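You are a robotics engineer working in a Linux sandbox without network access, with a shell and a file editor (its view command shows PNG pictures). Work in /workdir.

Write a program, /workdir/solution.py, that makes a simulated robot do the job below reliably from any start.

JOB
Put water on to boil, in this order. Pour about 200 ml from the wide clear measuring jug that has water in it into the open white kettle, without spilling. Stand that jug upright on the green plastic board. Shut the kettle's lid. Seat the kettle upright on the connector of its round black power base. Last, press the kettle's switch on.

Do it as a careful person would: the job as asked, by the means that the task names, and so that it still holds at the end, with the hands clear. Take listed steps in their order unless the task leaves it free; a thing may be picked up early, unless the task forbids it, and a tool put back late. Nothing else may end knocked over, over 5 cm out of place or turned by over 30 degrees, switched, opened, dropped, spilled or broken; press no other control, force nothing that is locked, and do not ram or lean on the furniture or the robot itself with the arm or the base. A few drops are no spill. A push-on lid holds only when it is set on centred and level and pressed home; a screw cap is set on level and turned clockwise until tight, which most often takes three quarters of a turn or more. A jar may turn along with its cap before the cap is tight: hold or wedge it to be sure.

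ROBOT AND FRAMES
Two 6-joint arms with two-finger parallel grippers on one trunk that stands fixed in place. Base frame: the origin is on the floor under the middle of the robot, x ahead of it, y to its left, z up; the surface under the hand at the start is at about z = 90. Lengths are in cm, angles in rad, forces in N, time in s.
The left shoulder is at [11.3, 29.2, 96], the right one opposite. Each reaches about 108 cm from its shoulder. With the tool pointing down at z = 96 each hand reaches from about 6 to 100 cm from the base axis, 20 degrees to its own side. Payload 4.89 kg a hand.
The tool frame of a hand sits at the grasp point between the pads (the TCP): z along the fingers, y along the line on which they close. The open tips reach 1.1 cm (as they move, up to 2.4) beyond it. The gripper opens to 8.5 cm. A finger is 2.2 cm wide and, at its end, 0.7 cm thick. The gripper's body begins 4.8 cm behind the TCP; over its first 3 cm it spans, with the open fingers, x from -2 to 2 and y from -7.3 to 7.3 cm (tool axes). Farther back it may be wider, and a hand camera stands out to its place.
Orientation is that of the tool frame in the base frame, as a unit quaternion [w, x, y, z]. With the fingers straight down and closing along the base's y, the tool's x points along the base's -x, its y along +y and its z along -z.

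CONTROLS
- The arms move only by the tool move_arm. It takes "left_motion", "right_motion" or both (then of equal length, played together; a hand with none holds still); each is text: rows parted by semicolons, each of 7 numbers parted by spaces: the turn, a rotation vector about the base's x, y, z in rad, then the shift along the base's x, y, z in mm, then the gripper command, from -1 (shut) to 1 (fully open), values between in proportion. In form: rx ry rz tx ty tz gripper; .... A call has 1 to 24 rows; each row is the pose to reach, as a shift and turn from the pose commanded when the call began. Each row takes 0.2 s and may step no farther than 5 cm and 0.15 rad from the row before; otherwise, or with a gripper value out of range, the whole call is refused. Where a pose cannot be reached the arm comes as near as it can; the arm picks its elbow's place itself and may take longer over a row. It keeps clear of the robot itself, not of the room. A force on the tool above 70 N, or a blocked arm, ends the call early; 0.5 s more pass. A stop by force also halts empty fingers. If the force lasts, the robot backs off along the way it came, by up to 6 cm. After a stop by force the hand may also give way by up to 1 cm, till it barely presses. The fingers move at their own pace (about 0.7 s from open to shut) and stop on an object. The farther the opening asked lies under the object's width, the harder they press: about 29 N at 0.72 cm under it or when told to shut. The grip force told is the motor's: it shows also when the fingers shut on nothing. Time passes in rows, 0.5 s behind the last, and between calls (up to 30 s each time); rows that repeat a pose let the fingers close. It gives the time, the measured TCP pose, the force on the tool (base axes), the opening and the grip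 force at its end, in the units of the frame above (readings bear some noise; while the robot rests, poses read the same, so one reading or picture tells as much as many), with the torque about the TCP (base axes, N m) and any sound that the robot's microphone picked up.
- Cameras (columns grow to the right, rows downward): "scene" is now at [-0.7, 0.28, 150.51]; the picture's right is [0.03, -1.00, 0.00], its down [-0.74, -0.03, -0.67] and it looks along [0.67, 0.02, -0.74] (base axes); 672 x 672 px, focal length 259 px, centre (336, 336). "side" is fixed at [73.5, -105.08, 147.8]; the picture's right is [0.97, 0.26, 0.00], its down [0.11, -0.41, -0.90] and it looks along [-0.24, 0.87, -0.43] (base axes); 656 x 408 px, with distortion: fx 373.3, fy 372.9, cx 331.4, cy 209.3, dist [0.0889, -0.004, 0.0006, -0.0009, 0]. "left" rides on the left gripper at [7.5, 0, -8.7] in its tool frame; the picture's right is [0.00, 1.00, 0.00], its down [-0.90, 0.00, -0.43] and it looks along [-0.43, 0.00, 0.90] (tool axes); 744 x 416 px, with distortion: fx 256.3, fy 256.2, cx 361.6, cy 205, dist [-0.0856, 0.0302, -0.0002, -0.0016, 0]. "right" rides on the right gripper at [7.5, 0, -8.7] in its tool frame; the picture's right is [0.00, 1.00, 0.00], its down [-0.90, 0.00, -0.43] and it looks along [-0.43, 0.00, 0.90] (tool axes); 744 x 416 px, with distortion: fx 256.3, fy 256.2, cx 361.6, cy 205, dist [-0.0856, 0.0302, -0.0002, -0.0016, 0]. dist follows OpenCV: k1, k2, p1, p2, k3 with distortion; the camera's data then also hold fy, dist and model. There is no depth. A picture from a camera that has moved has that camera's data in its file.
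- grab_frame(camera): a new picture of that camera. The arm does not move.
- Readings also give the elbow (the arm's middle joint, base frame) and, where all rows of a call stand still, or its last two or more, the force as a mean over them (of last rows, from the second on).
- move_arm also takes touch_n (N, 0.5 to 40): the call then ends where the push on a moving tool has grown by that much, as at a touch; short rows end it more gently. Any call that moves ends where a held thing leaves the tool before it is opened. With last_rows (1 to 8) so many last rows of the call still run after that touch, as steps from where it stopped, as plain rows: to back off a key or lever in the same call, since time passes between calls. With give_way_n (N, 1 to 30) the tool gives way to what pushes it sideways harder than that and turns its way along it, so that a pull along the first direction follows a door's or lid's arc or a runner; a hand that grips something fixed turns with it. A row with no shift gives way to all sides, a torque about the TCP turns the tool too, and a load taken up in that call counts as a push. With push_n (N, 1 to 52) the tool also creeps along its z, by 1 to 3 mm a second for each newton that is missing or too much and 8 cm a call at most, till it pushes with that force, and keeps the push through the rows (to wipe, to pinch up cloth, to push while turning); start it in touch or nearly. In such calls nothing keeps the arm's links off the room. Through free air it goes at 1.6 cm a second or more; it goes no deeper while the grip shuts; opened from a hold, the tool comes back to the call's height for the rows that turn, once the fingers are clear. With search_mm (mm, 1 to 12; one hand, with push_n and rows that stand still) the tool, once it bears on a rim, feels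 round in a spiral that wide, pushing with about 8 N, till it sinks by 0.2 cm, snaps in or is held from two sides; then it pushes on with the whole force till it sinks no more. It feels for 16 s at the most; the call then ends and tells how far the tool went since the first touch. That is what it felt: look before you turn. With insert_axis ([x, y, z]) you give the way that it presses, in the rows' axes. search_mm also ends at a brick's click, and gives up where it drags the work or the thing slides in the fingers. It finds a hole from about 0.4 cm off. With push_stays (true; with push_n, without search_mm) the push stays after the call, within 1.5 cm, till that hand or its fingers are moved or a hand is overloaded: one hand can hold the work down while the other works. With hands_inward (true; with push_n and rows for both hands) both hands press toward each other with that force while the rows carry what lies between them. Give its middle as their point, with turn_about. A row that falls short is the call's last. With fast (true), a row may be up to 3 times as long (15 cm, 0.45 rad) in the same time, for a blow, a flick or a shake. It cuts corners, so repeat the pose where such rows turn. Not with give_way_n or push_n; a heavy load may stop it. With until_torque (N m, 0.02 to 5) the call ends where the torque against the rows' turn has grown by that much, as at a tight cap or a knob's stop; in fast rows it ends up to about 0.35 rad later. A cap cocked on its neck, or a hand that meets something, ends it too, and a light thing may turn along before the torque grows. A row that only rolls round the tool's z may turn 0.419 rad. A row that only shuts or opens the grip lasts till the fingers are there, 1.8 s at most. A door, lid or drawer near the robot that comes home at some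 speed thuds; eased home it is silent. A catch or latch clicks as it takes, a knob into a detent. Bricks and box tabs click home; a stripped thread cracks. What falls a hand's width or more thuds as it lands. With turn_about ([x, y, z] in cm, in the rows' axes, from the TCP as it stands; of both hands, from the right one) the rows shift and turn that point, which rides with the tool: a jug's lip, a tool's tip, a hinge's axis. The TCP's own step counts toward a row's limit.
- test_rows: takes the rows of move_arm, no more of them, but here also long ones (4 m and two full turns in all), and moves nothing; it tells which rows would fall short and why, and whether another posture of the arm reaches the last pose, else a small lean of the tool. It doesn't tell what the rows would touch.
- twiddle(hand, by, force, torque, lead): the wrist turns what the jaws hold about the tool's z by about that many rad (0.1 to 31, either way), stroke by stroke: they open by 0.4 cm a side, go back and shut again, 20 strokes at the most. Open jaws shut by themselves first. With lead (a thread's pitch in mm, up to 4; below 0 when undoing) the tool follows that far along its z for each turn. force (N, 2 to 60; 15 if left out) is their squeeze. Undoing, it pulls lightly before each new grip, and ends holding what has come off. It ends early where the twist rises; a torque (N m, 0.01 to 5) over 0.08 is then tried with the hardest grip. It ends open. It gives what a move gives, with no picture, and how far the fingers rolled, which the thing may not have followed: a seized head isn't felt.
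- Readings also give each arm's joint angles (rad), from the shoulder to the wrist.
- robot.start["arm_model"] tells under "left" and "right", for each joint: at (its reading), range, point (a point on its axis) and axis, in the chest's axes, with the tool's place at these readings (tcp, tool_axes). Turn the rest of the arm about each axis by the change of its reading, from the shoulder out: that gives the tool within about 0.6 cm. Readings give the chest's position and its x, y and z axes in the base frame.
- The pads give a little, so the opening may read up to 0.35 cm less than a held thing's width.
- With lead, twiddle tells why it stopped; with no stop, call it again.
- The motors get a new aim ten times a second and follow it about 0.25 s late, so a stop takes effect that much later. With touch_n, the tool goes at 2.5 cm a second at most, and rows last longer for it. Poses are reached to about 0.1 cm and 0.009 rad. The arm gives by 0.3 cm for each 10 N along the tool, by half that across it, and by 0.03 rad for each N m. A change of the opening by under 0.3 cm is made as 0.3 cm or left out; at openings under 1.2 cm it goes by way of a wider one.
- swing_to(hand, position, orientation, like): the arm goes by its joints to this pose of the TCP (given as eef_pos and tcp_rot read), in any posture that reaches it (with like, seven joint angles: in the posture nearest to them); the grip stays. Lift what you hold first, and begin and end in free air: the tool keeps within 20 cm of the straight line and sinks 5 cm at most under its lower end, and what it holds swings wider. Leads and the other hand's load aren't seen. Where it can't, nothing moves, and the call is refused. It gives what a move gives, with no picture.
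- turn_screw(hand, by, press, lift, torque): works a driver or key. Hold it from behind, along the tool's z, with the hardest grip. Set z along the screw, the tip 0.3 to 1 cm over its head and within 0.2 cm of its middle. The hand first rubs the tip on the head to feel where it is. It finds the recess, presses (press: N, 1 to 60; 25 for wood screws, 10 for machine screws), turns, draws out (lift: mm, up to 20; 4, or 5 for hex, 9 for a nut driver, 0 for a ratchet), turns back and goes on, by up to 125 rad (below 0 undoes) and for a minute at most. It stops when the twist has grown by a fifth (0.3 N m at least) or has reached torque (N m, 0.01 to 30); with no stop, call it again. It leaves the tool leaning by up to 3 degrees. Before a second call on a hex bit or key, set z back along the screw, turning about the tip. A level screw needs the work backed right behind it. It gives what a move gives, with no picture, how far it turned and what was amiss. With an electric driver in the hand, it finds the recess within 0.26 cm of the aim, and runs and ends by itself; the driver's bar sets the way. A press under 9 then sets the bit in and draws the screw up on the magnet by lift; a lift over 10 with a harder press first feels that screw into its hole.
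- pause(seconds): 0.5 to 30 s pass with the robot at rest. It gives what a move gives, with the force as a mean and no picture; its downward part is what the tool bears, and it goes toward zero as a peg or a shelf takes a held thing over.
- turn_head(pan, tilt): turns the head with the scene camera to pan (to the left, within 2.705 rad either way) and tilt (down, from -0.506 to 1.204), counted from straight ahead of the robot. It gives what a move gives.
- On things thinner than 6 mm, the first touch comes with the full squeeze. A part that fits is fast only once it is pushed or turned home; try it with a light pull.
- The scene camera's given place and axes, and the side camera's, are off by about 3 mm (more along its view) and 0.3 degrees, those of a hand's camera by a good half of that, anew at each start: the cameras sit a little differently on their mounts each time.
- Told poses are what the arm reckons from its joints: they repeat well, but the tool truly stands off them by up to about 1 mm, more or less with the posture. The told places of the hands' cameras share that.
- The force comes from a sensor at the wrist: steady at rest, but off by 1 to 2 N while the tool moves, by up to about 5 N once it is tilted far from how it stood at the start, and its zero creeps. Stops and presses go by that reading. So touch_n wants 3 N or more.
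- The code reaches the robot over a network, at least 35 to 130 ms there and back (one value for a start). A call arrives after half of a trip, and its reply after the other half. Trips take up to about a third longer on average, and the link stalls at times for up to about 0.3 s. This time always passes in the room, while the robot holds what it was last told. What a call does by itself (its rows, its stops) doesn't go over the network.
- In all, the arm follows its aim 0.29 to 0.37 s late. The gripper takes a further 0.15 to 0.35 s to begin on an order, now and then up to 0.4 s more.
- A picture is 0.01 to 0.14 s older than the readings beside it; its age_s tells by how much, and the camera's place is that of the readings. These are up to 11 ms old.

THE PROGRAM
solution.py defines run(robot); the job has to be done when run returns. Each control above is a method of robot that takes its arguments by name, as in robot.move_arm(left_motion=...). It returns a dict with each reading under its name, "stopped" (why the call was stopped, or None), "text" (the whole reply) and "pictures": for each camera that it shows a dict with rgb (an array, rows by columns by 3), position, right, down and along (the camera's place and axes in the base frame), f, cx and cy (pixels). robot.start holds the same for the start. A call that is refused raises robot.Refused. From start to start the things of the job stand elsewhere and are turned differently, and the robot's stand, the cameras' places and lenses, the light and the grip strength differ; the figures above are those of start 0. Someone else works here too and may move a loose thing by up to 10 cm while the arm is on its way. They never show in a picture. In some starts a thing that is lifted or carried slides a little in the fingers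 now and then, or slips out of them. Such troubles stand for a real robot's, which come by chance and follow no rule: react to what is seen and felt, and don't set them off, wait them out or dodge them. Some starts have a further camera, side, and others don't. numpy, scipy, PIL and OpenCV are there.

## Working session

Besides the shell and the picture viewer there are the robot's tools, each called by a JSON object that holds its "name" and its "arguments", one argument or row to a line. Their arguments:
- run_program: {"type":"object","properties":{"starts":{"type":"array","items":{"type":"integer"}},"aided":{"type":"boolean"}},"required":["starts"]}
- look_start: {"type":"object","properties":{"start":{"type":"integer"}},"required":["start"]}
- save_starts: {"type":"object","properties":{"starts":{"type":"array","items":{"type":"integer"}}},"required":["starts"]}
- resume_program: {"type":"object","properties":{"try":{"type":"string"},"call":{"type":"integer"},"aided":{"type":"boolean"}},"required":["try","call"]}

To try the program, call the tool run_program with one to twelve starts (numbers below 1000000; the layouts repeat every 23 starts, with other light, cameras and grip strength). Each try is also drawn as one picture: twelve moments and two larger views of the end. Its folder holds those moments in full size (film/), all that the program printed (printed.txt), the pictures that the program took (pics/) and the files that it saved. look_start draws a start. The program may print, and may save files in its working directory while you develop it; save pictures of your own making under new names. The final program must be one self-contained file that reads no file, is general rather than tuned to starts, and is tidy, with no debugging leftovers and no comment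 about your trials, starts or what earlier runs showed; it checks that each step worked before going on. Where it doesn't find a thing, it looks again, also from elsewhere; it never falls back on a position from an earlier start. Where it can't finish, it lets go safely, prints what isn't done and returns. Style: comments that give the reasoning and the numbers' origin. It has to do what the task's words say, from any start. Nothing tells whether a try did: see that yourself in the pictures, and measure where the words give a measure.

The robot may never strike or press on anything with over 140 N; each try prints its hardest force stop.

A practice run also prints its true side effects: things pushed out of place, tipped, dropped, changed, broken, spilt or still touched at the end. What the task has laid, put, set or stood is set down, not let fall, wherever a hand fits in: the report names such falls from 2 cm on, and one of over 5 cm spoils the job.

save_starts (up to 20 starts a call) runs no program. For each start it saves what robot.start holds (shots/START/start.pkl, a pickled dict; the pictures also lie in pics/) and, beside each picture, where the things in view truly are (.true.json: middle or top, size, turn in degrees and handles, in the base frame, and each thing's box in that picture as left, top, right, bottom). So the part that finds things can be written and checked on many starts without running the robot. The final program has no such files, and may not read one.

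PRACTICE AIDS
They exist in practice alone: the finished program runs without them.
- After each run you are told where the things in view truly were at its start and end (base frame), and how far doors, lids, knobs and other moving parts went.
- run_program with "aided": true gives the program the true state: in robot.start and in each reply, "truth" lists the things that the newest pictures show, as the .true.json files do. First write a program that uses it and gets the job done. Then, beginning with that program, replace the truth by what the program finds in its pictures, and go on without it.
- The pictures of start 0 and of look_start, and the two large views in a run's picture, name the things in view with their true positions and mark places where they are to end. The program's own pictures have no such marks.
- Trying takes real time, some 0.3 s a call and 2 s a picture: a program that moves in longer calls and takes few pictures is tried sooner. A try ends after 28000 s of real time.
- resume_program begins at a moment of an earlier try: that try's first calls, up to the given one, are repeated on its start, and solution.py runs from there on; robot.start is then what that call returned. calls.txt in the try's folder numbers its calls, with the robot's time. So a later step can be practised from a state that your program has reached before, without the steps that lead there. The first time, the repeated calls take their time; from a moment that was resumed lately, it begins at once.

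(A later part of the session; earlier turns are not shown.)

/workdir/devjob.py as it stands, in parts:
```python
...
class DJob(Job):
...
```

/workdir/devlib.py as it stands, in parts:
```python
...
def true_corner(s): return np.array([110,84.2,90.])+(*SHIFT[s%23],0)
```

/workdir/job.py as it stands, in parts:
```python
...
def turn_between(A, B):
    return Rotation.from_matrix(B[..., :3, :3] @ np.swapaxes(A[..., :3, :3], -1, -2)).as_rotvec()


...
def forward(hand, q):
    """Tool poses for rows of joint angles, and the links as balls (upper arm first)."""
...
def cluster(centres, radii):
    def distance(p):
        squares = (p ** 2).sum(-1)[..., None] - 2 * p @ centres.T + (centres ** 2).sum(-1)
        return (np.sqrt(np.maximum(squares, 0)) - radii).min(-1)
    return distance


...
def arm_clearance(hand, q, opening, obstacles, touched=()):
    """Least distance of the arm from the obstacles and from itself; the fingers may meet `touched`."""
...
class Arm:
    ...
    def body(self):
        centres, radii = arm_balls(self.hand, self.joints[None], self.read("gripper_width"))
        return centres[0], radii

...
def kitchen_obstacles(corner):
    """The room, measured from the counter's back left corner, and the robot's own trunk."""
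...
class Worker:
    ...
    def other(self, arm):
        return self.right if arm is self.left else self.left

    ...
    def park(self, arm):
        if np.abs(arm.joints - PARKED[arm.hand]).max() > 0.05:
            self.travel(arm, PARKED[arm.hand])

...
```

```bash
cd /workdir && cat src/h_steps.py; cat exp1.py devjob.py devlib.py build.sh
```

```text
# ---------------------------------------------------------------- the job
WANTED = 200.0  # millilitres
TRIES = 16  # for each step; every slide in the fingers takes one


class Job(Worker):
    """The steps. Each can begin again from whatever state an upset has left."""

    def __init__(self, robot):
        super().__init__(robot)
        self.filled = self.water = None  # millilitres in the jug, at first and now

    def attempt(self, step):
        for tries_left in reversed(range(TRIES)):
            try:
                return step()
            except Upset as upset:
                self.recover()
                if not tries_left:
                    raise
                print(f"Going on from a new look: {upset}.")

    def survey(self):
        start = self.link.robot.start
        first = [self.picture(camera, start) for camera in ("scene", "left", "right")]
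        # The robot stands within a hand's breadth of the same place before the counter.
        corner, rated = find_round(kitchen_outline, (98, 72), (122, 96), COUNTER, first[:1])
        for pan in (0.3, 0.0, 0.6):
            if rated < 0.17:
                self.link.call("turn_head", pan=pan, tilt=0.65)
                corner, rated = find_round(kitchen_outline, (90, 64), (130, 104), COUNTER, [self.look("scene")])
        if rated < 0.17:
            raise Unfinished("the counter cannot be made out")
        self.corner = corner[:3, 3]
        for thing in (KETTLE, JUG, BOARD):
            if thing not in self.at:
                self.locate(thing, first)
        self.park(self.right)

    # ------------------------------------------------------------ pouring
    def measure_water(self):
        """Read the water's shore line in the tipped jug, at three tilts or more; None if it stays in doubt."""
        start, arm, ratings, volume = self.at[JUG], self.holder, [], None
        foot, floor = start[:3, 3] - sag(tilt_of(start)), COUNTER + BOARD_SIZE[2] * self.on_board(start, -JUG_FOOT)
        if foot[2] < floor + LIFT + 2:
            foot[2] = floor + 1  # so the counter would catch the tipped jug before the fingers lose it
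        for tilt in JUG.lean + rad([0, 7, 3.5, -7, 11]):
            path = line(self.at[JUG], leaning(foot + sag(tilt), yaw_of(start), tilt))
            if volume or room_to_carry(arm.hand, JUG, path[1:], self.grip, self.obstacles_at_work(arm, JUG)) < 0.4:
                continue
            self.lead(path, turn=0.05)
            self.link.call("pause", seconds=2)  # for the water to come to rest
            picture = self.check_hold()
            if not self.sound():
                return None
            ratings.append(shore_ratings(self.at[JUG], picture))
            # A shore line mostly rates 0.3, the jug's printed scale and reflections below 0.15.
            if len(ratings) > 2 and np.mean(ratings, 0).max() > 0.27 - 0.03 * len(ratings):
                volume = volume_shown(np.mean(ratings, 0))
        self.lead(line(self.at[JUG], start), turn=0.05)
        return volume

    def wet(self):
        """A tilt safely short of that at which the water runs; the jug is taken as half full till measured."""
        return np.clip(tilt_for(300 if self.water is None else self.water) - rad(8), rad(35), rad(60))

    def way_to_pour(self, arm, start, grip):
        return plan_pour(arm.hand, start, grip, self.at[KETTLE], self.wet(), self.obstacles_at_work(arm, JUG))

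    def way_to_board(self, arm, start, grip):
        return self.plan_to(JUG, board_spots(self.at[BOARD]))(arm, start, grip)

    def tip_out(self, yaw, keep):
        """Tip the jug over the kettle until it can hold only `keep` ml, and tip it back."""
        kettle, wet, end = self.at[KETTLE], self.wet(), min(tilt_for(keep), STEEPEST)

        def tip(to, turn):
            self.lead(pour_path(kettle, yaw, np.linspace(tilt_of(self.at[JUG]), to, 20), wet), turn=turn)

        try:
            tip(wet, 0.04)
            self.watch(KETTLE, [self.look("scene"), self.check_hold()], must_see=True)
            # Under 2 degrees a second keeps the stream thin. Between stretches the grip is measured anew.
            for _ in range(12):
                now = tilt_of(self.at[JUG])
                if now > end - rad(0.4):
                    break
                tip(min(end, now + rad(7)), 0.006)
                self.check_hold()
            self.link.call("pause", seconds=5)  # for the last of it to run over the lip
            self.check_hold()
            self.water = min(self.water, retained(max(tilt_of(self.at[JUG]), end)))
        finally:
            if self.holds():
                tip(wet, 0.04)
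                tip(JUG.lean, 0.06)

    def pour(self):
        if self.filled is None:
            self.fetch(JUG, self.way_to_pour, then=self.way_to_board)
            self.filled = self.water = self.measure_water()
        if self.filled is None:  # beside the kettle there is room to tip it, and the background is another
            self.carry(self.fetch(JUG, self.way_to_pour)[1], KETTLE)
            self.filled = self.water = self.measure_water()
        if self.filled is None:
            raise Upset("the water in the jug cannot be made out")
        keep = max(self.filled - WANTED, 0)
        for _ in range(3):
            yaw, route = self.fetch(JUG, self.way_to_pour)
            self.carry(route, KETTLE)
            self.tip_out(yaw, keep)
            # A rest of under 25 ml hardly reaches the wall; then what the tilt has left has to do.
            seen = self.measure_water() if self.water > 25 else None
            if seen is not None and abs(seen - self.water) < 45:
                self.water = seen
            short = WANTED - (self.filled - self.water)
            if short < 18 or keep <= 0:
                break
            keep -= short
        print(f"Poured about {self.filled - self.water:.0f} of {self.filled:.0f} ml.")
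        if abs(short) > 40:
            print("Not done as asked: that is not about 200 ml.")

    def stand_jug_on_board(self):
        self.set_down(*self.fetch(JUG, self.way_to_board), BOARD)
        if not self.on_board(self.at[JUG], JUG_FOOT + 1):
            raise Upset("the jug does not stand well on the board")

    # ------------------------------------------------------------ the kettle
    def see_lid(self, picture):
        """Tell by a picture whether the lid is up or down."""
        def support(angle):
            outline = partial(kettle_outline, lid_angle=angle)
            kettle = refine(outline, self.at[KETTLE], [picture], (0.3, 0.3, 0, 0, 0, 0.03))[0]
            return evidence(outline, kettle, [picture])
        self.lid_angle = max((LID_OPEN, 0.0), key=support)

    def shut_lid(self):
        """Push the lid over. It falls shut and its catch clicks; without a click it is pressed home."""
        self.look_closely(KETTLE)
        clicks = self.link.clicks
        if self.lid_angle:
            arm, path = self.begin_poke(lid_paths(self.at[KETTLE]), rad([82, 60]))
            arm.follow(path, step=0.5, touch_n=6)
            self.link.call("pause", seconds=1)
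            arm.go(shifted(arm.pose, 4 * UP))
            self.see_lid(self.look(arm.hand))
            if self.link.clicks > clicks:
                self.lid_angle = 0.0
            elif self.lid_angle:
                raise Upset("the lid is still up")
        if self.link.clicks == clicks:
            arm, path = self.begin_poke(lid_pressing_paths(self.at[KETTLE]), [0.0])
            arm.follow(path, step=0.2, touch_n=15)
            pressed = self.link.reply["stopped"]
            arm.go(path[0], step=1)
            if not pressed:
                self.lid_angle = LID_OPEN
                raise Upset("the lid is not down")

    def look_at_base(self):
        """Look from where the hand will seat the kettle: so the errors of its camera and its arm cancel."""
        spots = base_spots(self.at[BASE])
        for arm, grip, spot in itertools.product((self.left, self.right), KETTLE.grips, spots):
            if room_to_take(arm.hand, spot, grip, self.obstacles_at_work(arm, None)) > 2:
                arm.grip(OPENING)
                self.reach(arm, shifted(spot @ grip, LIFT * UP))
                self.locate(BASE, [self.look(arm.hand)])
                return

    def seat_kettle(self):
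        if BASE not in self.at:
            if self.held or self.at_the_back(KETTLE):  # it has been badly seated, and hides the base
                self.set_down(*self.fetch(KETTLE, self.plan_aside(KETTLE)))
            self.locate(BASE, [])
            self.look_at_base()
        # The kettle has to be turned so that a finger can get at its switch afterwards.
        spots = [(poke[0], at) for at in base_spots(self.at[BASE])
                 if (poke := self.plan_poke(switch_paths(at), at, [0.0]))]
        spots = [spot for spot in spots if spot[0] < cheapest(spots)[0] + 60]
        goal, route = self.fetch(KETTLE, self.plan_to(KETTLE, spots))
        self.carry(route)
        base = self.at.pop(BASE)  # if this fails, the base is in doubt and is looked for anew
        self.lower(goal)
        # The dish leaves the foot 0.6 cm of play, and a cord that lies in it tilts the kettle by some degrees.
        if not within(goal, self.at[KETTLE], 1.6, 10):
            raise Upset("the kettle does not sit in the middle of its base")
        self.at[BASE] = base

    def press_switch(self):
        """The switch clicks as it goes down. Off the connector it does not stay, and clicks again."""
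        if BASE not in self.at:
            self.attempt(self.seat_kettle)
        arm, path = self.begin_poke(switch_paths(self.at[KETTLE]), [0.0])
        clicks = self.link.clicks
        arm.follow(path, step=0.15, touch_n=9)
        arm.go(shifted(arm.pose, 3 * UP), path[0], step=1)
        self.link.call("pause", seconds=2)
        if self.link.clicks == clicks:
            self.look_closely(KETTLE)
            raise Upset("the switch has not gone down")
        if (self.link.clicks - clicks) % 2 == 0:
            del self.at[BASE]
            raise Upset("the switch has sprung back, so the kettle is not on the connector")

    def withdraw(self):
        """Stand down what is still held, and take both hands away."""
        if self.held:
            self.stand_down()
        if self.held:
            way = self.plan_aside(self.held)(self.holder, self.at[self.held], self.grip)
            if not way:
                raise Unfinished(f"there is no safe place for {self.held.name}")
            self.set_down(*way[1:])
        if self.corner is not None:
            self.park(self.left)
            self.park(self.right)


def run(robot):
    job = Job(robot)
    steps = [("finding the things", job.survey), ("pouring the water", job.pour),
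             ("standing the jug on the board", job.stand_jug_on_board), ("shutting the lid", job.shut_lid),
             ("seating the kettle", job.seat_kettle), ("pressing the switch", job.press_switch)]
    try:
        while steps:
            job.attempt(steps[0][1])
            del steps[0]
        print("The kettle is on.")
    except Unfinished as reason:
        print(f"Not done, since {reason}: {', '.join(name for name, _ in steps)}.")
    try:
        job.attempt(job.withdraw)
    except Unfinished as reason:
        print(f"The hands are not clear, since {reason}.")
from devjob import *
def run(robot):
    j=restore(robot,'022_start21',30); a=j.left
    q=np.array([[-1.82,-0.83,2.2,0.96,1.44,0.3]])
    path=line(a.pose,forward('left',q)[0][0])
    here=a.pose
    text="; ".join(" ".join(f"{x:.5f}" for x in (*turn_between(here,T),*(10*(T[:3,3]-here[:3,3])),-1)) for T in path[1:])
    t=time.time(); r=robot.test_rows(left_motion=text); print(time.time()-t,{k:v for k,v in r.items() if k!='pictures'})
    print(inverse('left',path))
    t=time.time(); r=robot.test_rows(left_motion='0 0 0 10 0 0 -1'); print(time.time()-t,{k:v for k,v in r.items() if k!='pictures'})
"""Development wrapper: logs calls, sightings against the truth, and saves what each picture truly shows."""
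from devlib import *
import job as J, json, re, traceback
class DLink(Link):
    def __init__(s,robot):
        super().__init__(robot); s.T={}; s.note(robot.start); s.n=0; s.log=[]
    def note(s,r):
        for t in r.get('truth') or []: s.T[t['name']]=t
    def call(s,name,**kw):
        r=super().call(name,**kw); s.note(r); s.n+=1
        h=[l for l in r['text'].splitlines() if l.startswith('heard')]
        if r['stopped'] or h:
            hand='right' if 'right_motion' in kw else 'left'
            print(f'   [{s.n}] t={s.reply["time"]}',str(r['stopped'])[:70],h,s.reply[hand+'_eef_pos'],s.reply[hand+'_contact_force'])
        return r
_follow=Arm.follow
def follow(s,path,*a,**k):
    ok=_follow(s,path,*a,**k)
    if not ok and not s.link.reply['stopped']: print(f'   [{s.link.n}] FELL SHORT',s.hand,s.joints,s.pose[:3,3],'goal',path[-1][:3,3],inverse(s.hand,path[-1]),'|',s.link.reply['text'].splitlines()[9:])
    return ok
Arm.follow=follow
NAMES={JUG:'measuring jug',KETTLE:'kettle',BOARD:'plastic board',BASE:'kettle base'}
def perr(A,P):
    D=np.linalg.inv(P)@A; return f'{D[:3,3]} {np.degrees(Rotation.from_matrix(D[:3,:3]).as_rotvec()).round(1)}'
def callers(): return [f.name for f in traceback.extract_stack() if f.filename.endswith('/job.py')]
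class DJob(Job):
    def __init__(s,robot):
        super().__init__(robot); s.link=DLink(robot); s.left.link=s.right.link=s.link; s.meta=[]
    def say(s,*a): print(f'[{s.link.n}] t={s.link.reply["time"]}',*a,flush=True)
    def terr(s,v,at=None):
        at=s.at[v] if at is None else at
        o=f'{at[:3,3].round(1)} y{np.degrees(yaw_of(at)):.0f} t{np.degrees(tilt_of(at)):.1f}'
        if NAMES[v] not in s.link.T: return o
        if v in (BOARD,BASE): return o+f' err {at[:2,3]-s.link.T[NAMES[v]]["centre"][:2]}'
        return o+f' err {perr(at,true_pose(s.link.T,NAMES[v]))}'
    def look(s,c):
        p=super().look(c); r=s.link.reply
        s.meta.append(dict(n=s.link.n,camera=c,by=callers()[-4:],T=dict(s.link.T),corner=None if s.corner is None else s.corner.tolist(),water=(s.filled,s.water),held=s.held and s.held.name,holder=s.holder and s.holder.hand,lid=s.lid_angle,
            at={v.name:a.tolist() for v,a in s.at.items()},grip=None if s.grip is None else s.grip.tolist(),
            r={k:r[k] for k in r if k.endswith(('joint angles','gripper_width','eef_pos','tcp_rot','contact_force')) or k=='time'}))
        json.dump(s.meta,open('meta.json','w')); return p
    def spot(s,thing,pictures,anywhere=False):
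        at=super().spot(thing,pictures,anywhere)
        s.say('  spot',thing.name[4:],'/'.join(callers()[-2:]),len(pictures),'NONE' if at is None else f'{s.terr(thing,at)} ev {evidence(s.outline(thing),at,pictures,thing.channel,CLUTTER):.0f}')
        return at
    def check_hold(s):
        r=super().check_hold(); s.say('  hold',s.terr(s.held),'grip',s.grip[[0,2],3],round(np.degrees(np.arcsin(-s.grip[2,2])),1),s.holder.read('gripper_width')); return r
    def measure_water(s):
        v=super().measure_water(); s.say('water',v); return v
    def take(s,v,arm,g):
        s.say('take',arm.hand,v.name,round(np.degrees(np.arcsin(-g[2,2]))),'cam',np.sign(g[2,0])); super().take(v,arm,g)
    def carry(s,route,onto=None):
        s.say('carry to',onto and onto.name,route[-1][:3,3],round(np.degrees(yaw_of(route[-1]))),'route',len(route),'z',route[:,2,3].max().round()); super().carry(route,onto)
    def stand_down(s):
        s.say('stand down',s.terr(s.held)); super().stand_down(); s.say('stood down',not s.held)
    def let_go(s,arm):
        if s.held: s.say('let go',s.terr(s.held),arm.read('contact_force'))
        super().let_go(arm)
    def begin_poke(s,*a):
        arm,path=super().begin_poke(*a); s.say('poke',arm.hand,'z',path[0][:3,2],'x',path[0][:3,0]); return arm,path
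    def attempt(s,step):
        s.say('=====',step.__name__); return super().attempt(step)
    def look_from(s,arm,*a):
        r=super().look_from(arm,*a)
        if not r: s.say('NO VIEW',arm.hand,callers()[-2:])
        return r
def run(robot):
    J.Job=DJob; t=time.process_time(); print('wall',time.strftime('%T'))
    try: J.run(robot)
    except Exception: traceback.print_exc(file=sys.stdout)
    print('cpu',round(time.process_time()-t),'wall',time.strftime('%T'))
def restore(robot,run,n):
    import glob
    run=glob.glob(f'/workdir/runs/{run}*')[0]; s=int(run.split('start')[-1]); m=[m for m in json.load(open(run+'/meta.json')) if m['n']<=n][-1]
    j=DJob(robot); j.link.T={**m['T'],**j.link.T}; V={v.name:v for v in NAMES}
    j.at={V[k]:np.array(a) for k,a in m['at'].items()}; j.lid_angle=m['lid']; j.corner=np.array(m['corner'])
    j.filled,j.water=m['water']; j.link.n=n
    if m['held']:
        j.held=V[m['held']]; j.holder=getattr(j,m['holder']); j.grip=j.taken=np.array(m['grip']); j.holder.opening=0
    return j
from job import *
import time,sys
np.set_printoptions(precision=2,suppress=True,linewidth=200)
def true_pose(T,name):
    t=T[name]; c=np.array(t['centre'],float)
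    d=np.array(t['handles'][0])-c; y=np.arctan2(d[1],d[0])
    off,dz,hr,zc=(1.55,.75,8.0,7.25) if 'jug' in name else (3.1,1.5,9.36,9.8)
    a=np.arcsin(d[2]/np.linalg.norm(d))-np.arctan2(dz,hr) if t['tilt'] else 0
    return upright(c,y)@pose(turn=(0,-a,0))@pose((-off,0,-zc))
class DevLink:
    def __init__(s,robot):
        s.robot=robot; s.reply=robot.start; s.T={}; s.note(robot.start)
    def note(s,r):
        for t in r.get('truth') or []: s.T[t['name']]=t
    def call(s,name,**kw):
        r=getattr(s.robot,name)(**kw); s.note(r)
        if 'left_eef_pos' in r: s.reply=r
        if r['stopped']: print('   stopped:',r['stopped'])
        if r.get('heard'): print('   heard:',r['heard'])
        return r
    def look(s,c): return s.call('grab_frame',camera=c)['pictures'][c]
def travel(arm,T,obs,other=None):
    if other: obs=obs+[cluster(*other.body())]
    q=inverse(arm.hand,T); assert q is not None,'no ik'
    w=plan_way(arm.hand,arm.joints,q[0],max(arm.opening,arm.read('gripper_width')),obs); assert w is not None,'no way'
    ok=arm.follow(forward(arm.hand,w)[0])
    if not ok: print('travel fell short',gap(arm.pose,T),arm.link.reply['text'][-300:])
    return ok

SHIFT={0:(0,0),1:(0,0),2:(-5,0),3:(5,5),4:(5,-5),5:(0,-5),6:(0,5),9:(0,0),10:(1,-1),11:(-5,-5),13:(.5,0),14:(5,0),15:(0,-5),16:(0,-5),17:(-5,0),18:(0,-5),19:(0,0),20:(0,5),21:(0,5),22:(0,0)}
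def true_corner(s): return np.array([110,84.2,90.])+(*SHIFT[s%23],0)
#!/bin/bash
cd /workdir; cat src/[a-z]_*.py > job.py
```

```bash
cd /workdir && cat src/d_vision.py
```

```text
# ---------------------------------------------------------------- pictures
class Picture:
    """A camera's picture. `screens` are the balls (centres, radii) that may hide things in it."""

    def __init__(self, data, screens):
        self.rgb = np.asarray(data["rgb"], np.float32)
        self.eye = np.array(data["position"], float)
        self.axes = np.array([data["right"], data["down"], data["along"]], float)
        self.focal = np.array([data["f"], data.get("fy", data["f"])])
        self.centre = np.array([data["cx"], data["cy"]])
        self.distortion = data.get("dist", np.zeros(5))
        self.screens = screens
        self.fields = {}

    def project(self, points):
        p = (points - self.eye) @ self.axes.T
        x, y = np.clip(np.moveaxis(p[..., :2] / np.maximum(p[..., 2:], 1e-3), -1, 0), -9, 9)
        k1, k2, p1, p2, k3 = self.distortion
        r = x * x + y * y
        gain = 1 + r * (k1 + r * (k2 + r * k3)) + 2 * (p1 * y + p2 * x)
        return np.stack([x * gain + p2 * r, y * gain + p1 * r], -1) * self.focal + self.centre

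    def shows(self, points):
        pixels = self.project(points)
        inside = ((pixels > 2) & (pixels < np.array(self.rgb.shape[1::-1]) - 3)).all(-1)
        return inside & in_sight(self.eye, points, *self.screens)

    def features(self, channel, blur):
        """For each pixel the gradient, scaled by the strongest one nearby so that it is near 1 on any
        clear edge, whatever the light; and how much it looks like black plastic, from -1 to 1."""
        if (channel, blur) not in self.fields:
            image = cv2.GaussianBlur(channel(self.rgb), (0, 0), blur)
            slope = np.dstack([cv2.Sobel(image, cv2.CV_32F, *order) / 8 for order in ((1, 0), (0, 1))])
            steepness = np.linalg.norm(slope, axis=2)
            strongest = cv2.dilate(steepness, np.ones((2 * round(blur + 1) + 1,) * 2))
            # The added floor, about three times the grain's gradient, keeps even areas near zero.
            slope /= strongest[..., None] + np.float32(1.5 / blur)
            # The plastic stays below a grey of 75 and is even; the stone is as dark, but speckled.
            even = 1 - 13 * blur * cv2.GaussianBlur(steepness, (0, 0), 1) / (np.abs(image) + 1)
            plastic = np.minimum(np.clip((100 - image) / 25, -1, 1), np.clip(even, -0.5, 1))
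            self.fields[channel, blur] = np.dstack([slope, plastic]).astype(np.float32)
        return self.fields[channel, blur]


def in_sight(eye, points, centres, radii):
    """Whether the lines from the eye to the points miss all balls; those at the eye itself are its mount."""
    apart = np.linalg.norm(centres - eye, axis=1)
    centres, radii, apart = (a[apart > radii + 2] for a in (centres, radii, apart))
    along = unit(points - eye) @ (centres - eye).T
    between = (along > 0) & (along < np.linalg.norm(points - eye, axis=-1)[:, None])
    return ~(between & (apart ** 2 - along ** 2 < radii ** 2)).any(1)


def sample(image, pixels):
    return cv2.remap(image, pixels.astype(np.float32), None, cv2.INTER_LINEAR)


def brightness(rgb):
    return rgb.mean(-1)


def greenness(rgb):
    return rgb[..., 1] - (rgb[..., 0] + rgb[..., 2]) / 2


# ---------------------------------------------------------------- outlines
# A thing is found by laying its outline over the pictures. An outline has a row for each of its points:
# place (3), direction (3), polarity and weight. Seen from the camera the thing lies to the left of the
# direction; the polarity tells whether it is brighter there than to the right, darker, or either.
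# Points marked PLASTIC lie within a black part instead: its edges hardly show on the dark stone.
BRIGHT, DARK, EITHER, PLASTIC = 1, -1, 0, 2
GLARE = 0.4  # pixels by which the bright side of an edge spreads over the dark one


def edge(points, polarity, weight=1.0):
    """A sharp edge through these points."""
    n = len(points)
    return np.c_[points, unit(np.gradient(points, axis=0)), np.full(n, polarity), np.full(n, weight)]


def tube(axis, radii, eye, polarity, weight=1.0):
    """The two sides of a round body with these radii about the points of its axis, as the eye sees them."""
    radii = np.broadcast_to(radii, len(axis))[:, None]
    step = np.gradient(axis, axis=0)
    ahead = unit(step)
    taper = np.gradient(radii, axis=0) / np.linalg.norm(step, axis=1, keepdims=True)
    height = ((eye - axis) * ahead).sum(1, keepdims=True)
    out = eye - axis - height * ahead
    # The line of sight grazes the body this far round from the side that faces the eye.
    cosine = (radii + taper * height) / np.linalg.norm(out, axis=1, keepdims=True)
    sine = np.sqrt(np.maximum(1 - cosine ** 2, 0))
    sides = []
    for side in (1, -1):
        spoke = cosine * unit(out) + side * sine * np.cross(ahead, unit(out))
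        sides.append(np.c_[axis + radii * spoke, side * unit(ahead + taper * spoke),
                           np.full(len(axis), polarity), weight * (sine > 0.1)])
    return np.vstack(sides)


def polyline(corners, step=0.8):
    corners = np.array(corners, float)
    marks = np.r_[0, np.cumsum(np.linalg.norm(np.diff(corners, axis=0), axis=1))]
    return np.transpose([np.interp(np.arange(step / 2, marks[-1], step), marks, axis) for axis in corners.T])


def spouted_rim(radius, z, reach, width):
    """A rim that is drawn out toward -x into a spout, in the shape of a bell curve."""
    angle = np.linspace(-np.pi, np.pi, 60, endpoint=False)
    angle -= 0.35 * np.sin(angle)  # closer steps at the spout
    return (radius + reach * np.exp(-(angle / width) ** 2))[:, None] * heading(angle + np.pi) + z * UP


def unhidden(parts, eye, solids):
    """The parts of an outline, less what the thing's own solids hide."""
    rows = np.vstack(parts)
    rays = rows[:, :3] + unit(eye - rows[:, :3]) * np.arange(0.8, 22, 0.8)[:, None, None]
    seen = rows[:, 7] > 0
    for distance in solids:
        seen &= distance(rays).min(0) > 0
    return rows[seen]


def jug_outline(eye, round_only=False):
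    axis = np.linspace((0, 0, 0.6), (0, 0, 11), 14)
    body = [tube(axis, np.interp(axis[:, 2], (0, JUG_HEIGHT), (JUG_FOOT, JUG_RADIUS - 0.05)), eye, BRIGHT, 0.7),
            edge(ring(JUG_FOOT, 0.1, 36), BRIGHT, 0.7)]
    if not round_only:
        # The handle is a strap, 2.3 cm wide and 1 cm thick, so its breadth depends on the view.
        bar = polyline([(6.3, 0, 13.5), (8.5, 0, 13.25), (9.55, 0, 12), (9.5, 0, 9), (9.35, 0, 3.5)], 0.6)
        facing = unit(np.cross(np.gradient(bar, axis=0), eye - bar))[:, 1]
        body.append(tube(bar, np.sqrt(0.25 + 1.07 * facing ** 2), eye, BRIGHT))
    rim = spouted_rim(JUG_RADIUS, JUG_HEIGHT, 0 if round_only else 1.16, 0.3)
    return np.vstack([edge(rim, BRIGHT),
                      unhidden(body, eye, [cone(np.eye(4), JUG_FOOT - 0.3, JUG_RADIUS - 0.4, JUG_HEIGHT)])])


def kettle_outline(eye, round_only=False, lid_angle=0.0):
    """The white wall ends 1.9 cm over the counter, on a black foot; the mouth is dark, lid or no lid."""
    axis = np.linspace((0, 0, 2.2), (0, 0, 18), 20)
    parts = [tube(axis, np.interp(axis[:, 2], (2, KETTLE_HEIGHT), (KETTLE_FOOT, KETTLE_RADIUS)), eye, BRIGHT),
             edge(ring(KETTLE_FOOT - 0.06, 1.82, 56), BRIGHT),
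             edge(spouted_rim(5.56, KETTLE_HEIGHT, 0 if round_only else 2.0, 0.28), DARK, 0.7)]
    if not round_only:
        bar = polyline([(6.8, 0, 17.95), (9.5, 0, 18), (11.3, 0, 17.4), (12.15, 0, 15.8), (12.5, 0, 7),
                        (11.95, 0, 5.3), (10.3, 0, 4.05), (8.2, 0, 4.05)])
        lid = lid_pose(np.eye(4), lid_angle)
        parts += [tube(bar, 1.1, eye, EITHER, 0.8), edge(bar[1:], PLASTIC, 0.4),
                  edge(placed(lid, ring(5.85, 0, 34, -2.4, 2.4)), EITHER, 0.6)]  # the lid is cut off at the spout
        # From above, the white rim of the spout is what shows the kettle's turn best.
        parts.append(edge(spouted_rim(KETTLE_RADIUS, KETTLE_HEIGHT, 2.0, 0.3)[23:38], BRIGHT, 1.2))
        parts = [unhidden(parts, eye, [cone(lid, 5.5, 5.5, 0.6)])]
        parts += [edge(placed(lid, ring(radius, 0.3, 4 * radius)), PLASTIC, 0.3) for radius in (2, 3, 4)]
    return unhidden(parts, eye, [cone(pose((0, 0, 1.9)), KETTLE_FOOT - 0.4, KETTLE_RADIUS - 0.5, KETTLE_HEIGHT - 2.2)])


def base_outline(eye):
    """Black on dark stone: whether an edge is light or dark depends on what it mirrors."""
    foot = unhidden([edge(ring(BASE_RADIUS, 0.3, 48), EITHER, 0.5)], eye,
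                    [cone(np.eye(4), BASE_RADIUS - 0.2, BASE_RADIUS - 0.2, BASE_HEIGHT)])
    return np.vstack([edge(ring(BASE_RADIUS, BASE_HEIGHT, 56), EITHER), edge(ring(BASE_DISH, BASE_SEAT, 56), EITHER),
                      foot])


def board_outline(eye):
    """Its frame lies in its top. The corners are rounded, and left out."""
    corners = np.array([(1, 1, 0), (-1, 1, 0), (-1, -1, 0), (1, -1, 0)]) * BOARD_SIZE / 2
    return np.vstack([edge(polyline([a, b], 1.0)[2:-2], BRIGHT) for a, b in zip(corners, np.roll(corners, -1, 0))])


def kitchen_outline(eye):
    """The top of the stone upstand, the counter's left end, the gleam along its front, the cupboard's side."""
    lines = [((-1, -140, 7.7), (-1, -10, 7.7), DARK), ((-10, 0, 0), (-76, 0, 0), DARK),
             ((-75.5, 0, 0), (-75.5, -100, 0), BRIGHT), ((-76.5, 0, 0), (-76.5, -100, 0), DARK),
             ((-30.6, -59.2, 51.8), (0, -59.2, 51.8), BRIGHT),
             ((-30.6, -59.2, 52), (-30.6, -59.2, 80), DARK), ((0, -58.7, 52), (0, -58.7, 80), BRIGHT)]
    return np.vstack([edge(polyline([a, b], 1.5), polarity) for a, b, polarity in lines])


def matcher(outline, near, pictures, blur, channel=brightness, clutter=None):
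    """A function that rates poses close to `near`, from about 0 (clutter) to 1 (every edge in its place).

    Given the rating to expect of `clutter`, it sums what the points rate above that instead. This serves
    to choose between poses that show different parts: a mean would favour one that hides the faint parts.
    """
    views = []
    for picture in pictures:
        eye = point(np.linalg.inv(near), picture.eye)
        rows = outline(eye)
        rows = rows[picture.shows(placed(near, rows[:, :3]))]
        if len(rows):
            start, end = (picture.project(placed(near, rows[:, :3] + s * rows[:, 3:6])) for s in (0, 0.05))
            # An edge that is seen end-on is short in the picture, and counts for less.
            weights = rows[:, 7] * np.linalg.norm(np.cross(unit(rows[:, :3] - eye), rows[:, 3:6]), axis=1)
            views.append((picture, rows[:, :3], rows[:, 6], weights, unit(end - start + 1e-9)))
    # A few points may match by chance, so a small part of an outline cannot rate high.
    total = sum(view[3].sum() for view in views) + 10

    def rate(poses):
        sums = np.zeros(len(poses))
        for picture, points, polarity, weights, direction in views:
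            left = direction[:, ::-1] * (1, -1)
            pixels = picture.project(placed(poses, points)) - GLARE * polarity[:, None] * left
            found = sample(picture.features(channel, blur), pixels)
            across, along = (found[..., :2] * left).sum(-1), (found[..., :2] * direction).sum(-1)
            sums += np.select([polarity == PLASTIC, polarity == EITHER], [found[..., 2], across ** 2 - along ** 2],
                              np.maximum(across * polarity, 0) ** 2 - along ** 2 / 2) @ weights
        return sums / total if clutter is None else sums - clutter * total
    return rate


def evidence(outline, at, pictures, channel=brightness, clutter=0.05):
    return matcher(outline, at, pictures, 1.0, channel, clutter)(at[None])[0]


def refine(outline, guess, pictures, spread, channel=brightness, pivot=(0, 0, 0)):
    """The best pose near a guess, and its rating. `spread` tells how far it may be off: three shifts
    along its own axes and three turns about the pivot. Each round draws tries like the last one's best."""
    dice = np.random.default_rng(0)
    mean, scatter = np.zeros(6), np.eye(6)

    def poses(tries):
        moves = np.tile(np.eye(4), (len(tries), 1, 1))
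        moves[:, :3, :3] = Rotation.from_rotvec((tries * spread)[:, 3:]).as_matrix()
        moves[:, :3, 3] = (tries * spread)[:, :3] + pivot
        return guess @ moves @ pose(-np.array(pivot))

    for blur in (2.0, 2.0, 2.0, 1.0, 1.0, 1.0, 1.0):
        rate = matcher(outline, poses(mean[None])[0], pictures, blur, channel)
        tries = dice.multivariate_normal(mean, scatter, 70 * np.count_nonzero(spread))
        # The small penalty keeps the guess in those directions that the pictures do not show.
        best = tries[np.argsort(0.002 * (tries ** 2).sum(1) - rate(poses(tries)))[:len(tries) // 12]]
        mean, scatter = best.mean(0), 1.3 * np.cov(best.T) + 0.05 * scatter
    return poses(mean[None])[0], rate(poses(mean[None]))[0]


def rating(hit):
    return hit[1]


def scan(outline, low, high, z, yaws, pictures, channel=brightness, keep=3):
    """The most promising upright poses in a rectangle, each from a tile of its own."""
    offsets = np.array([pose((x, y, 0)) for x in np.arange(-4, 4, 0.5) for y in np.arange(-4, 4, 0.5)])
    found = []
    for x, y, yaw in itertools.product(*(np.arange(a + 4, b + 4, 8) for a, b in zip(low, high)), yaws):
        near = upright((x, y, z), yaw)
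        ratings = matcher(outline, near, pictures, 2.0, channel)(offsets @ near)
        found.append((offsets[ratings.argmax()] @ near, ratings.max()))
    return [at for at, _ in sorted(found, key=rating)[-keep:]]


def find_vessel(outline, low, high, z, pictures):
    """Search a rectangle for a vessel: first for its round body, then for the turn of handle and spout."""
    body = partial(outline, round_only=True)
    hits = [refine(body, at, pictures, (0.5, 0.5, 0, 0, 0, 0)) for at in scan(body, low, high, z, [0], pictures)]
    middle = max(hits, key=rating)[0][:3, 3]
    nearby = np.array([pose((x, y, 0), (0, 0, yaw)) for x in (-0.2, 0, 0.2) for y in (-0.2, 0, 0.2)
                       for yaw in rad(np.arange(-6, 6, 1.5))])
    hits = []
    for near in (upright(middle, yaw) for yaw in rad(np.arange(0, 360, 12))):
        sums = matcher(outline, near, pictures, 1.0, clutter=0.05)(near @ nearby)
        hits.append((near @ nearby[sums.argmax()], sums.max()))
    hits = [refine(outline, at, pictures, (0.25, 0.25, 0, 0, 0, 0.04)) for at, _ in sorted(hits, key=rating)[-3:]]
    return max(hits, key=lambda hit: evidence(outline, hit[0], pictures))


def find_round(outline, low, high, z, pictures):
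    """Search a rectangle for a thing whose turn is known or does not matter."""
    return max((refine(outline, at, pictures, (0.6, 0.6, 0, 0, 0, 0))
                for at in scan(outline, low, high, z, [0], pictures)), key=rating)


def find_base(outline, low, high, z, pictures):
    """The power base may lie on its own cord, and so a little askew."""
    return refine(outline, find_round(outline, low, high, z, pictures)[0], pictures, (0.4, 0.4, 0.25, 0.04, 0.04, 0))


def find_board(outline, low, high, z, pictures):
    """The board is near the greenest patch of its size; its edges do the rest."""
    x, y = np.meshgrid(*map(np.arange, np.subtract(low, 15), np.add(high, 15)))
    grid = np.dstack([x, y, np.full_like(x, z)])
    green = np.max([sample(greenness(picture.rgb), picture.project(grid)) for picture in pictures], 0)
    middle = grid.reshape(-1, 3)[cv2.GaussianBlur(green, (0, 0), 9).argmax(), :2]
    hits = scan(outline, middle - 8, middle + 8, z, rad(np.arange(0, 180, 5)), pictures, greenness)
    return max((refine(outline, at, pictures, (0.7, 0.7, 0, 0, 0, 0.04), greenness) for at in hits), key=rating)


def find_held(outline, expected, pad, picture):
    """The pose of a held vessel. It can slide between the pads and pivot there, in its handle's plane."""
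    spread = np.array([0.3, 0.15, 0.3, 0.015, 0.04, 0.015])
    nearby = np.array([pivoted(pad, angle, (x, 0, z)) for angle in rad(np.arange(-4, 5, 2))
                       for x in np.arange(-2, 2.1, 0.4) for z in np.arange(-2.8, 1, 0.4)])
    hits = []
    for near in (expected @ pivoted(pad, angle) for angle in rad(np.arange(-40, 41, 10))):
        sums = matcher(outline, near, [picture], 2.0, clutter=0.05)(near @ nearby)
        hits.append((near @ nearby[sums.argmax()], sums.max()))
    still, slid = (refine(outline, at, [picture], spread, pivot=pad) for at in (expected, max(hits, key=rating)[0]))
    return slid if evidence(outline, slid[0], [picture]) > evidence(outline, still[0], [picture]) + 2 else still
```

```bash
cd /workdir && ls runs/022_start21 && sed -n 25,36p runs/022_start21/calls.txt | cut -c1-1500; grep -n "FELL" runs/*/printed.txt | cut -c1-700
```

```text
calls.txt
film
film.png
meta.json
pics
printed.txt
solution.py
25 96.1 s move_arm
26 96.1 s grab_frame
27 96.7 s grab_frame
28 102.3 s move_arm
29 102.4 s grab_frame
30 102.9 s grab_frame
31 106.9 s move_arm
32 110.2 s move_arm
33 110.3 s grab_frame
34 110.9 s grab_frame
35 116.1 s move_arm
36 116.2 s grab_frame
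runs/022_start21/printed.txt:20:   [31] FELL SHORT left [-1.49 -0.93  2.21  0.88  1.41  0.38] [ 23.59  43.89 106.69] goal [ 20.47  52.64 106.51] [[-1.82 -0.83  2.2   0.96  1.44  0.3 ]] | time: 106.9
runs/022_start4/printed.txt:46:   [72] FELL SHORT left [ 1.07  0.88  0.63  1.87  1.94 -2.38] [ 44.24 -38.63 107.93] goal [ 42.01 -38.13 112.13] [[ 1.1   0.85  0.58  1.78  1.94 -2.36]] | time: 183.2
```

```bash
cd /workdir && cut -c1-250 runs/022_start21/printed.txt | head -80
```

```text
wall 03:51:31
[0] t=0.0 ===== survey
[0] t=0.0   spot kettle survey/locate 3 [42.3 43.4 90. ] y-18 t0.0 err [-0.08 -0.1   0.  ] [0.  0.  0.1] ev 95
[0] t=0.0   spot jug survey/locate 3 [40.4 -2.9 90. ] y43 t0.0 err [-0.16 -0.14  0.05] [ 0.   0.  -0.5] ev 76
[0] t=0.0   spot board survey/locate 3 [ 43.7 -33.5  91.1] y90 t0.0 err [0.1  0.07] ev 97
[2] t=31.7 ===== pour
[5] t=35.2   spot jug look_closely/locate 2 [40.4 -2.8 90. ] y43 t0.0 err [-0.09 -0.13  0.05] [ 0.   0.  -0.4] ev 42
[5] t=35.2 take left the jug 65 cam 1.0
[8] t=57.3   spot jug take/locate 1 [40.3 -2.8 90. ] y43 t0.0 err [-0.1  -0.02  0.05] [ 0.   0.  -0.7] ev 35
[14] t=68.8   hold [40.2 -2.8 93.1] y43 t0.6 err [-0.07  0.04  0.  ] [ 0.2  0.5 -0.1] grip [ 7.65 12.56] 65.4 2.13
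[17] t=76.3   hold [40.3 -2.9 93.6] y43 t29.9 err [-0.09 -0.12  0.07] [-0.3  0.3  0.1] grip [ 7.65 12.51] 65.4 2.13
[20] t=81.8   hold [40.1 -2.9 94. ] y43 t36.8 err [-0.03 -0.09  0.05] [-0.3  0.2 -0.2] grip [ 7.64 12.51] 65.5 2.13
[23] t=87.1   hold [40.3 -2.7 93.8] y43 t34.0 err [ 0.01 -0.03  0.02] [ 0.1 -0.4  0.3] grip [ 7.62 12.52] 65.5 2.13
[24] t=91.8 water 250.0
[24] t=91.8 carry to the kettle [ 26.06  57.02 106.45] 140 route 32 z 106.0
[26] t=96.1   hold [37.2 11.1 94. ] y65 t0.4 err [-0.06  0.01  0.07] [0.3 0.2 0.4] grip [ 7.67 12.51] 65.3 2.13
[27] t=96.1   spot kettle carry/watch 2 [42.4 43.6 90. ] y-18 t0.0 err [-0.07  0.15  0.  ] [0.  0.  0.1] ev 43
[29] t=102.3   hold [31.7 29.2 94. ] y94 t0.2 err [-0.    0.    0.03] [-0.1 -0.1  0.1] grip [ 7.66 12.51] 65.4 2.13
[30] t=102.3   spot kettle carry/watch 2 [42.  43.2 90. ] y-18 t0.0 err [-0.37 -0.39  0.  ] [0. 0. 0.] ev 31
   [31] FELL SHORT left [-1.49 -0.93  2.21  0.88  1.41  0.38] [ 23.59  43.89 106.69] goal [ 20.47  52.64 106.51] [[-1.82 -0.83  2.2   0.96  1.44  0.3 ]] | time: 106.9
left_eef_pos: [23.59, 43.89, 106.69]
left_tcp_rot: [0.129, 0.795, -0.566, 0.175]
left_contact_force: [6.9, -1.1, 1.8]
left_torque: [-0.16, 0.41, 0.39]
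left_gripper_width: 2.04
left_grasp_force: 34.2
left_joint angles: [-1.491, -0.927, 0.0, 2.211, 0.876, 1.407, 0.38]
left_elbow: [3.91, 8.11, 121.49]
left hand out of reach, approached as far as the arm can: row 7 (row 7: the arm would me
Going on from a new look: the arm has stopped short with the jug.
[31] t=106.9 carry to the kettle [ 26.06  57.02 106.45] 140 route 16 z 106.0
[33] t=110.2   hold [25.8 46.8 94.1] y126 t0.6 err [ 4.38  6.88 -4.41] [  1.9 -15.3 -16.1] grip [ 7.66 12.51] 65.4 1.92
[34] t=110.2   spot kettle carry/watch 2 NONE
[36] t=116.1   hold [ 26.2  57.  106.5] y140 t29.6 err [ 3.96  5.13 -5.27] [ -6.3 -14.5 -14.7] grip [ 7.66 12.51] 65.4 1.92
[37] t=116.1   spot kettle carry/watch 2 [45.5 49.4 90. ] y-50 t0.0 err [-0.19 -0.33  0.  ] [0.  0.  3.3] ev 20
[41] t=128.6   spot kettle look_closely/locate 2 [45.5 49.4 90. ] y-50 t0.0 err [-0.16 -0.32  0.  ] [0.  0.  2.8] ev 58
Going on from a new look: the kettle has been moved.
[43] t=141.9 carry to the kettle [ 24.39  51.79 106.45] 174 route 9 z 107.0
[45] t=144.9   hold [ 25.3  54.2 106.5] y156 t29.5 err [ 3.33  5.32 -5.  ] [ -5.2 -12.4 -13.3] grip [ 7.66 12.51] 65.4 1.92
[46] t=144.9   spot kettle carry/watch 2 [45.5 49.5 90. ] y-49 t0.0 err [-0.17 -0.27  0.  ] [0.  0.  3.9] ev 32
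[48] t=149.8   hold [ 24.4  51.9 106.5] y174 t29.8 err [ 3.26  5.07 -5.07] [ -6.2 -11.9 -13.2] grip [ 7.66 12.51] 65.4 1.95
[49] t=149.8   spot kettle carry/watch 2 [45.7 49.6 90. ] y-50 t0.0 err [-0.18 -0.1   0.  ] [0.  0.  2.9] ev 45
[52] t=157.0   hold [ 28.3  51.3 112. ] y173 t54.9 err [ 3.47  3.16 -5.86] [-14.3 -13.8 -12.9] grip [ 7.66 12.51] 65.4 1.92
[52] t=157.0   spot kettle tip_out/watch 2 [45.7 49.6 90. ] y-51 t0.0 err [-0.18 -0.    0.  ] [0.  0.  2.6] ev 33
[54] t=165.3   hold [ 28.   51.5 113.2] y174 t62.2 err [ 3.97  2.52 -6.18] [-16.5 -16.  -11.6] grip [ 7.66 12.51] 65.4 1.95
[56] t=171.4   hold [ 28.   51.3 114.4] y173 t69.4 err [ 4.32  1.51 -6.61] [-20.5 -17.4 -11.7] grip [ 7.66 12.51] 65.4 1.92
[58] t=177.2   hold [ 28.4  51.2 115.5] y174 t75.5 err [ 4.41  0.22 -6.81] [-25.9 -18.1 -11.4] grip [ 7.66 12.51] 65.4 1.89
[60] t=179.4   hold [ 28.3  51.4 115.7] y174 t76.3 err [ 4.59  0.06 -6.87] [-26.1 -19.1 -11.2] grip [ 7.66 12.51] 65.4 1.89
[62] t=185.6   hold [ 28.3  51.4 115.7] y174 t76.3 err [ 4.59  0.06 -6.86] [-26.1 -19.1 -11.2] grip [ 7.66 12.51] 65.4 1.89
[67] t=196.0   hold [ 24.5  51.8 106.5] y174 t30.0 err [ 5.52  5.46 -6.47] [ -4.3 -21.  -12.3] grip [ 7.66 12.51] 65.4 1.65
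[70] t=201.6   hold [ 24.5  51.9 106.9] y174 t36.7 err [ 5.52  5.08 -6.59] [ -5.5 -21.  -11.9] grip [ 7.66 12.51] 65.4 1.65
[73] t=206.8   hold [ 24.4  51.7 106.7] y174 t33.9 err [ 5.56  5.22 -6.55] [ -5.2 -20.7 -12.6] grip [ 7.66 12.51] 65.4 1.65
[76] t=212.5   hold [ 24.5  51.9 105.9] y174 t22.8 err [ 5.37  5.75 -6.36] [ -3.2 -20.2 -13.1] grip [ 7.66 12.51] 65.4 1.65
[79] t=218.9   hold [ 24.5  51.8 107.2] y174 t40.7 err [ 5.38  4.82 -6.75] [ -6.8 -20.9 -11.6] grip [ 7.66 12.51] 65.4 1.59
[80] t=221.8 water None
Poured about 203 of 250 ml.
[80] t=221.8 ===== stand_jug_on_board
[80] t=221.8 carry to the board [ 43.7  -33.53  94.1 ] 90 route 53 z 106.0
[82] t=229.8   hold [ 24.5  51.5 105.6] y134 t30.0 err [ 5.59  5.51 -6.49] [ -4.  -21.5 -11.9] grip [ 7.66 12.51] 65.4 1.59
[83] t=229.8   spot board carry/watch 2 [ 43.8 -33.3  91.1] y90 t0.0 err [0.21 0.29] ev 38
[85] t=236.7   hold [25.3 48.1 96.4] y90 t2.0 err [ 5.58  6.9  -5.9 ] [  1.7 -20.9 -12.6] grip [ 7.66 12.51] 65.4 1.59
[86] t=236.7   spot board carry/watch 2 [ 43.8 -33.3  91.1] y90 t0.0 err [0.22 0.29] ev 38
[88] t=243.8   hold [29.9 27.1 94. ] y90 t0.2 err [ 6.67  7.38 -6.68] [  3.  -24.6 -12.8] grip [ 7.66 12.51] 65.4 1.47
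[89] t=243.8   spot board carry/watch 2 [ 43.8 -33.3  91.1] y90 t0.0 err [0.21 0.29] ev 38
[91] t=249.9   hold [34.3  7.7 94.1] y90 t0.3 err [ 6.74  7.46 -6.59] [  3.2 -24.4 -13.4] grip [ 7.66 12.51] 65.4 1.47
[92] t=249.9   spot board carry/watch 2 [ 43.8 -33.3  91.1] y90 t0.0 err [0.22 0.28] ev 37
[94] t=256.8   hold [ 39.4 -14.   94. ] y90 t0.3 err [ 6.66  7.28 -6.7 ] [  2.7 -24.1 -13.9] grip [ 7.66 12.51] 65.4 1.47
[95] t=256.8   spot board carry/watch 2 [ 43.8 -33.3  91.1] y90 t0.0 err [0.17 0.3 ] ev 31
[96] t=263.4 let go [ 43.7 -33.5  91.1] y90 t0.0 err [ 8.44  7.47 -9.43] [  3.2 -26.3 -13.8] [-0.1, 0.0, -1.2]
   [97] t=265.0 None ['heard: thud'] [43.76, -25.86, 106.62] [-0.2, -0.3, 0.6]
Going on from a new look: the jug has slipped out of the fingers.
[101] t=271.2   spot jug look_closely/locate 2 NONE
[104] t=278.0   spot jug look_closely/locate 2 NONE
[107] t=282.8   spot jug look_closely/locate 2 NONE
[110] t=290.6   spot jug look_closely/locate 2 NONE
[110] t=290.6 NO VIEW left ['look_closely', 'locate']
[113] t=296.5   spot jug look_closely/locate 2 [60.7 -1.2 90. ] y132 t0.0 err [ 23.37 -17.45  13.64] [ -9.2 -30.5  32.8] ev 14
Not done, since the arms have no way for the jug: standing the jug on the board, shutting the lid, seating the kettle, pressing the switch.
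[113] t=296.5 ===== withdraw
cpu 939 wall 04:28:00
```

```bash
cd /workdir && cat > exp1.py <<'EOF'
from devjob import *
def rows_for(a,path):
    here=a.pose
    return "; ".join(" ".join(f"{x:.5f}" for x in (*turn_between(here,T),*(10*(T[:3,3]-here[:3,3])),1)) for T in path)
def run(robot):
    j=DJob(robot); 
    j.corner=true_corner(0)
    j.park(j.right); j.park(j.left)
    for hand in ('left','right'):
        a=getattr(j,hand)
        for goal in ([-1.49,-1.1,2.21,0.88,1.41,0.38],[-1.2,-1.3,2.21,0.88,1.41,0.38],[-1.9,-1.3,2.21,0.88,1.41,0.38],[1.07,.88,.63,1.87,1.94,-2.38],[1.3,.88,.63,1.87,1.94,-2.38],[1.5,.3,1.2,1.87,1.94,-2.38],[0,0.,2.7,1.87,1.57,0],[0,0.,2.5,-1.,1.57,0],[0,0.5,2.5,0.,1.57,0]):
            q=np.linspace(a.joints,goal,25)[1:]
            path=forward(hand,q)[0]
            try: r=robot.test_rows(**{hand+'_motion':rows_for(a,path)})
            except robot.Refused as e: print('refused',e); continue
            print(hand,goal,{k:v for k,v in r.items() if k not in('pictures','truth')})
            print('   mine',np.round([arm_clearance(hand,x[None],8.5,kitchen_obstacles(j.corner)[-3:]+[cluster(*j.other(a).body())]) for x in q],1))
EOF
cat solution.py
```

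```text
import sys; sys.path.insert(0,'/workdir')
from exp1 import run
```

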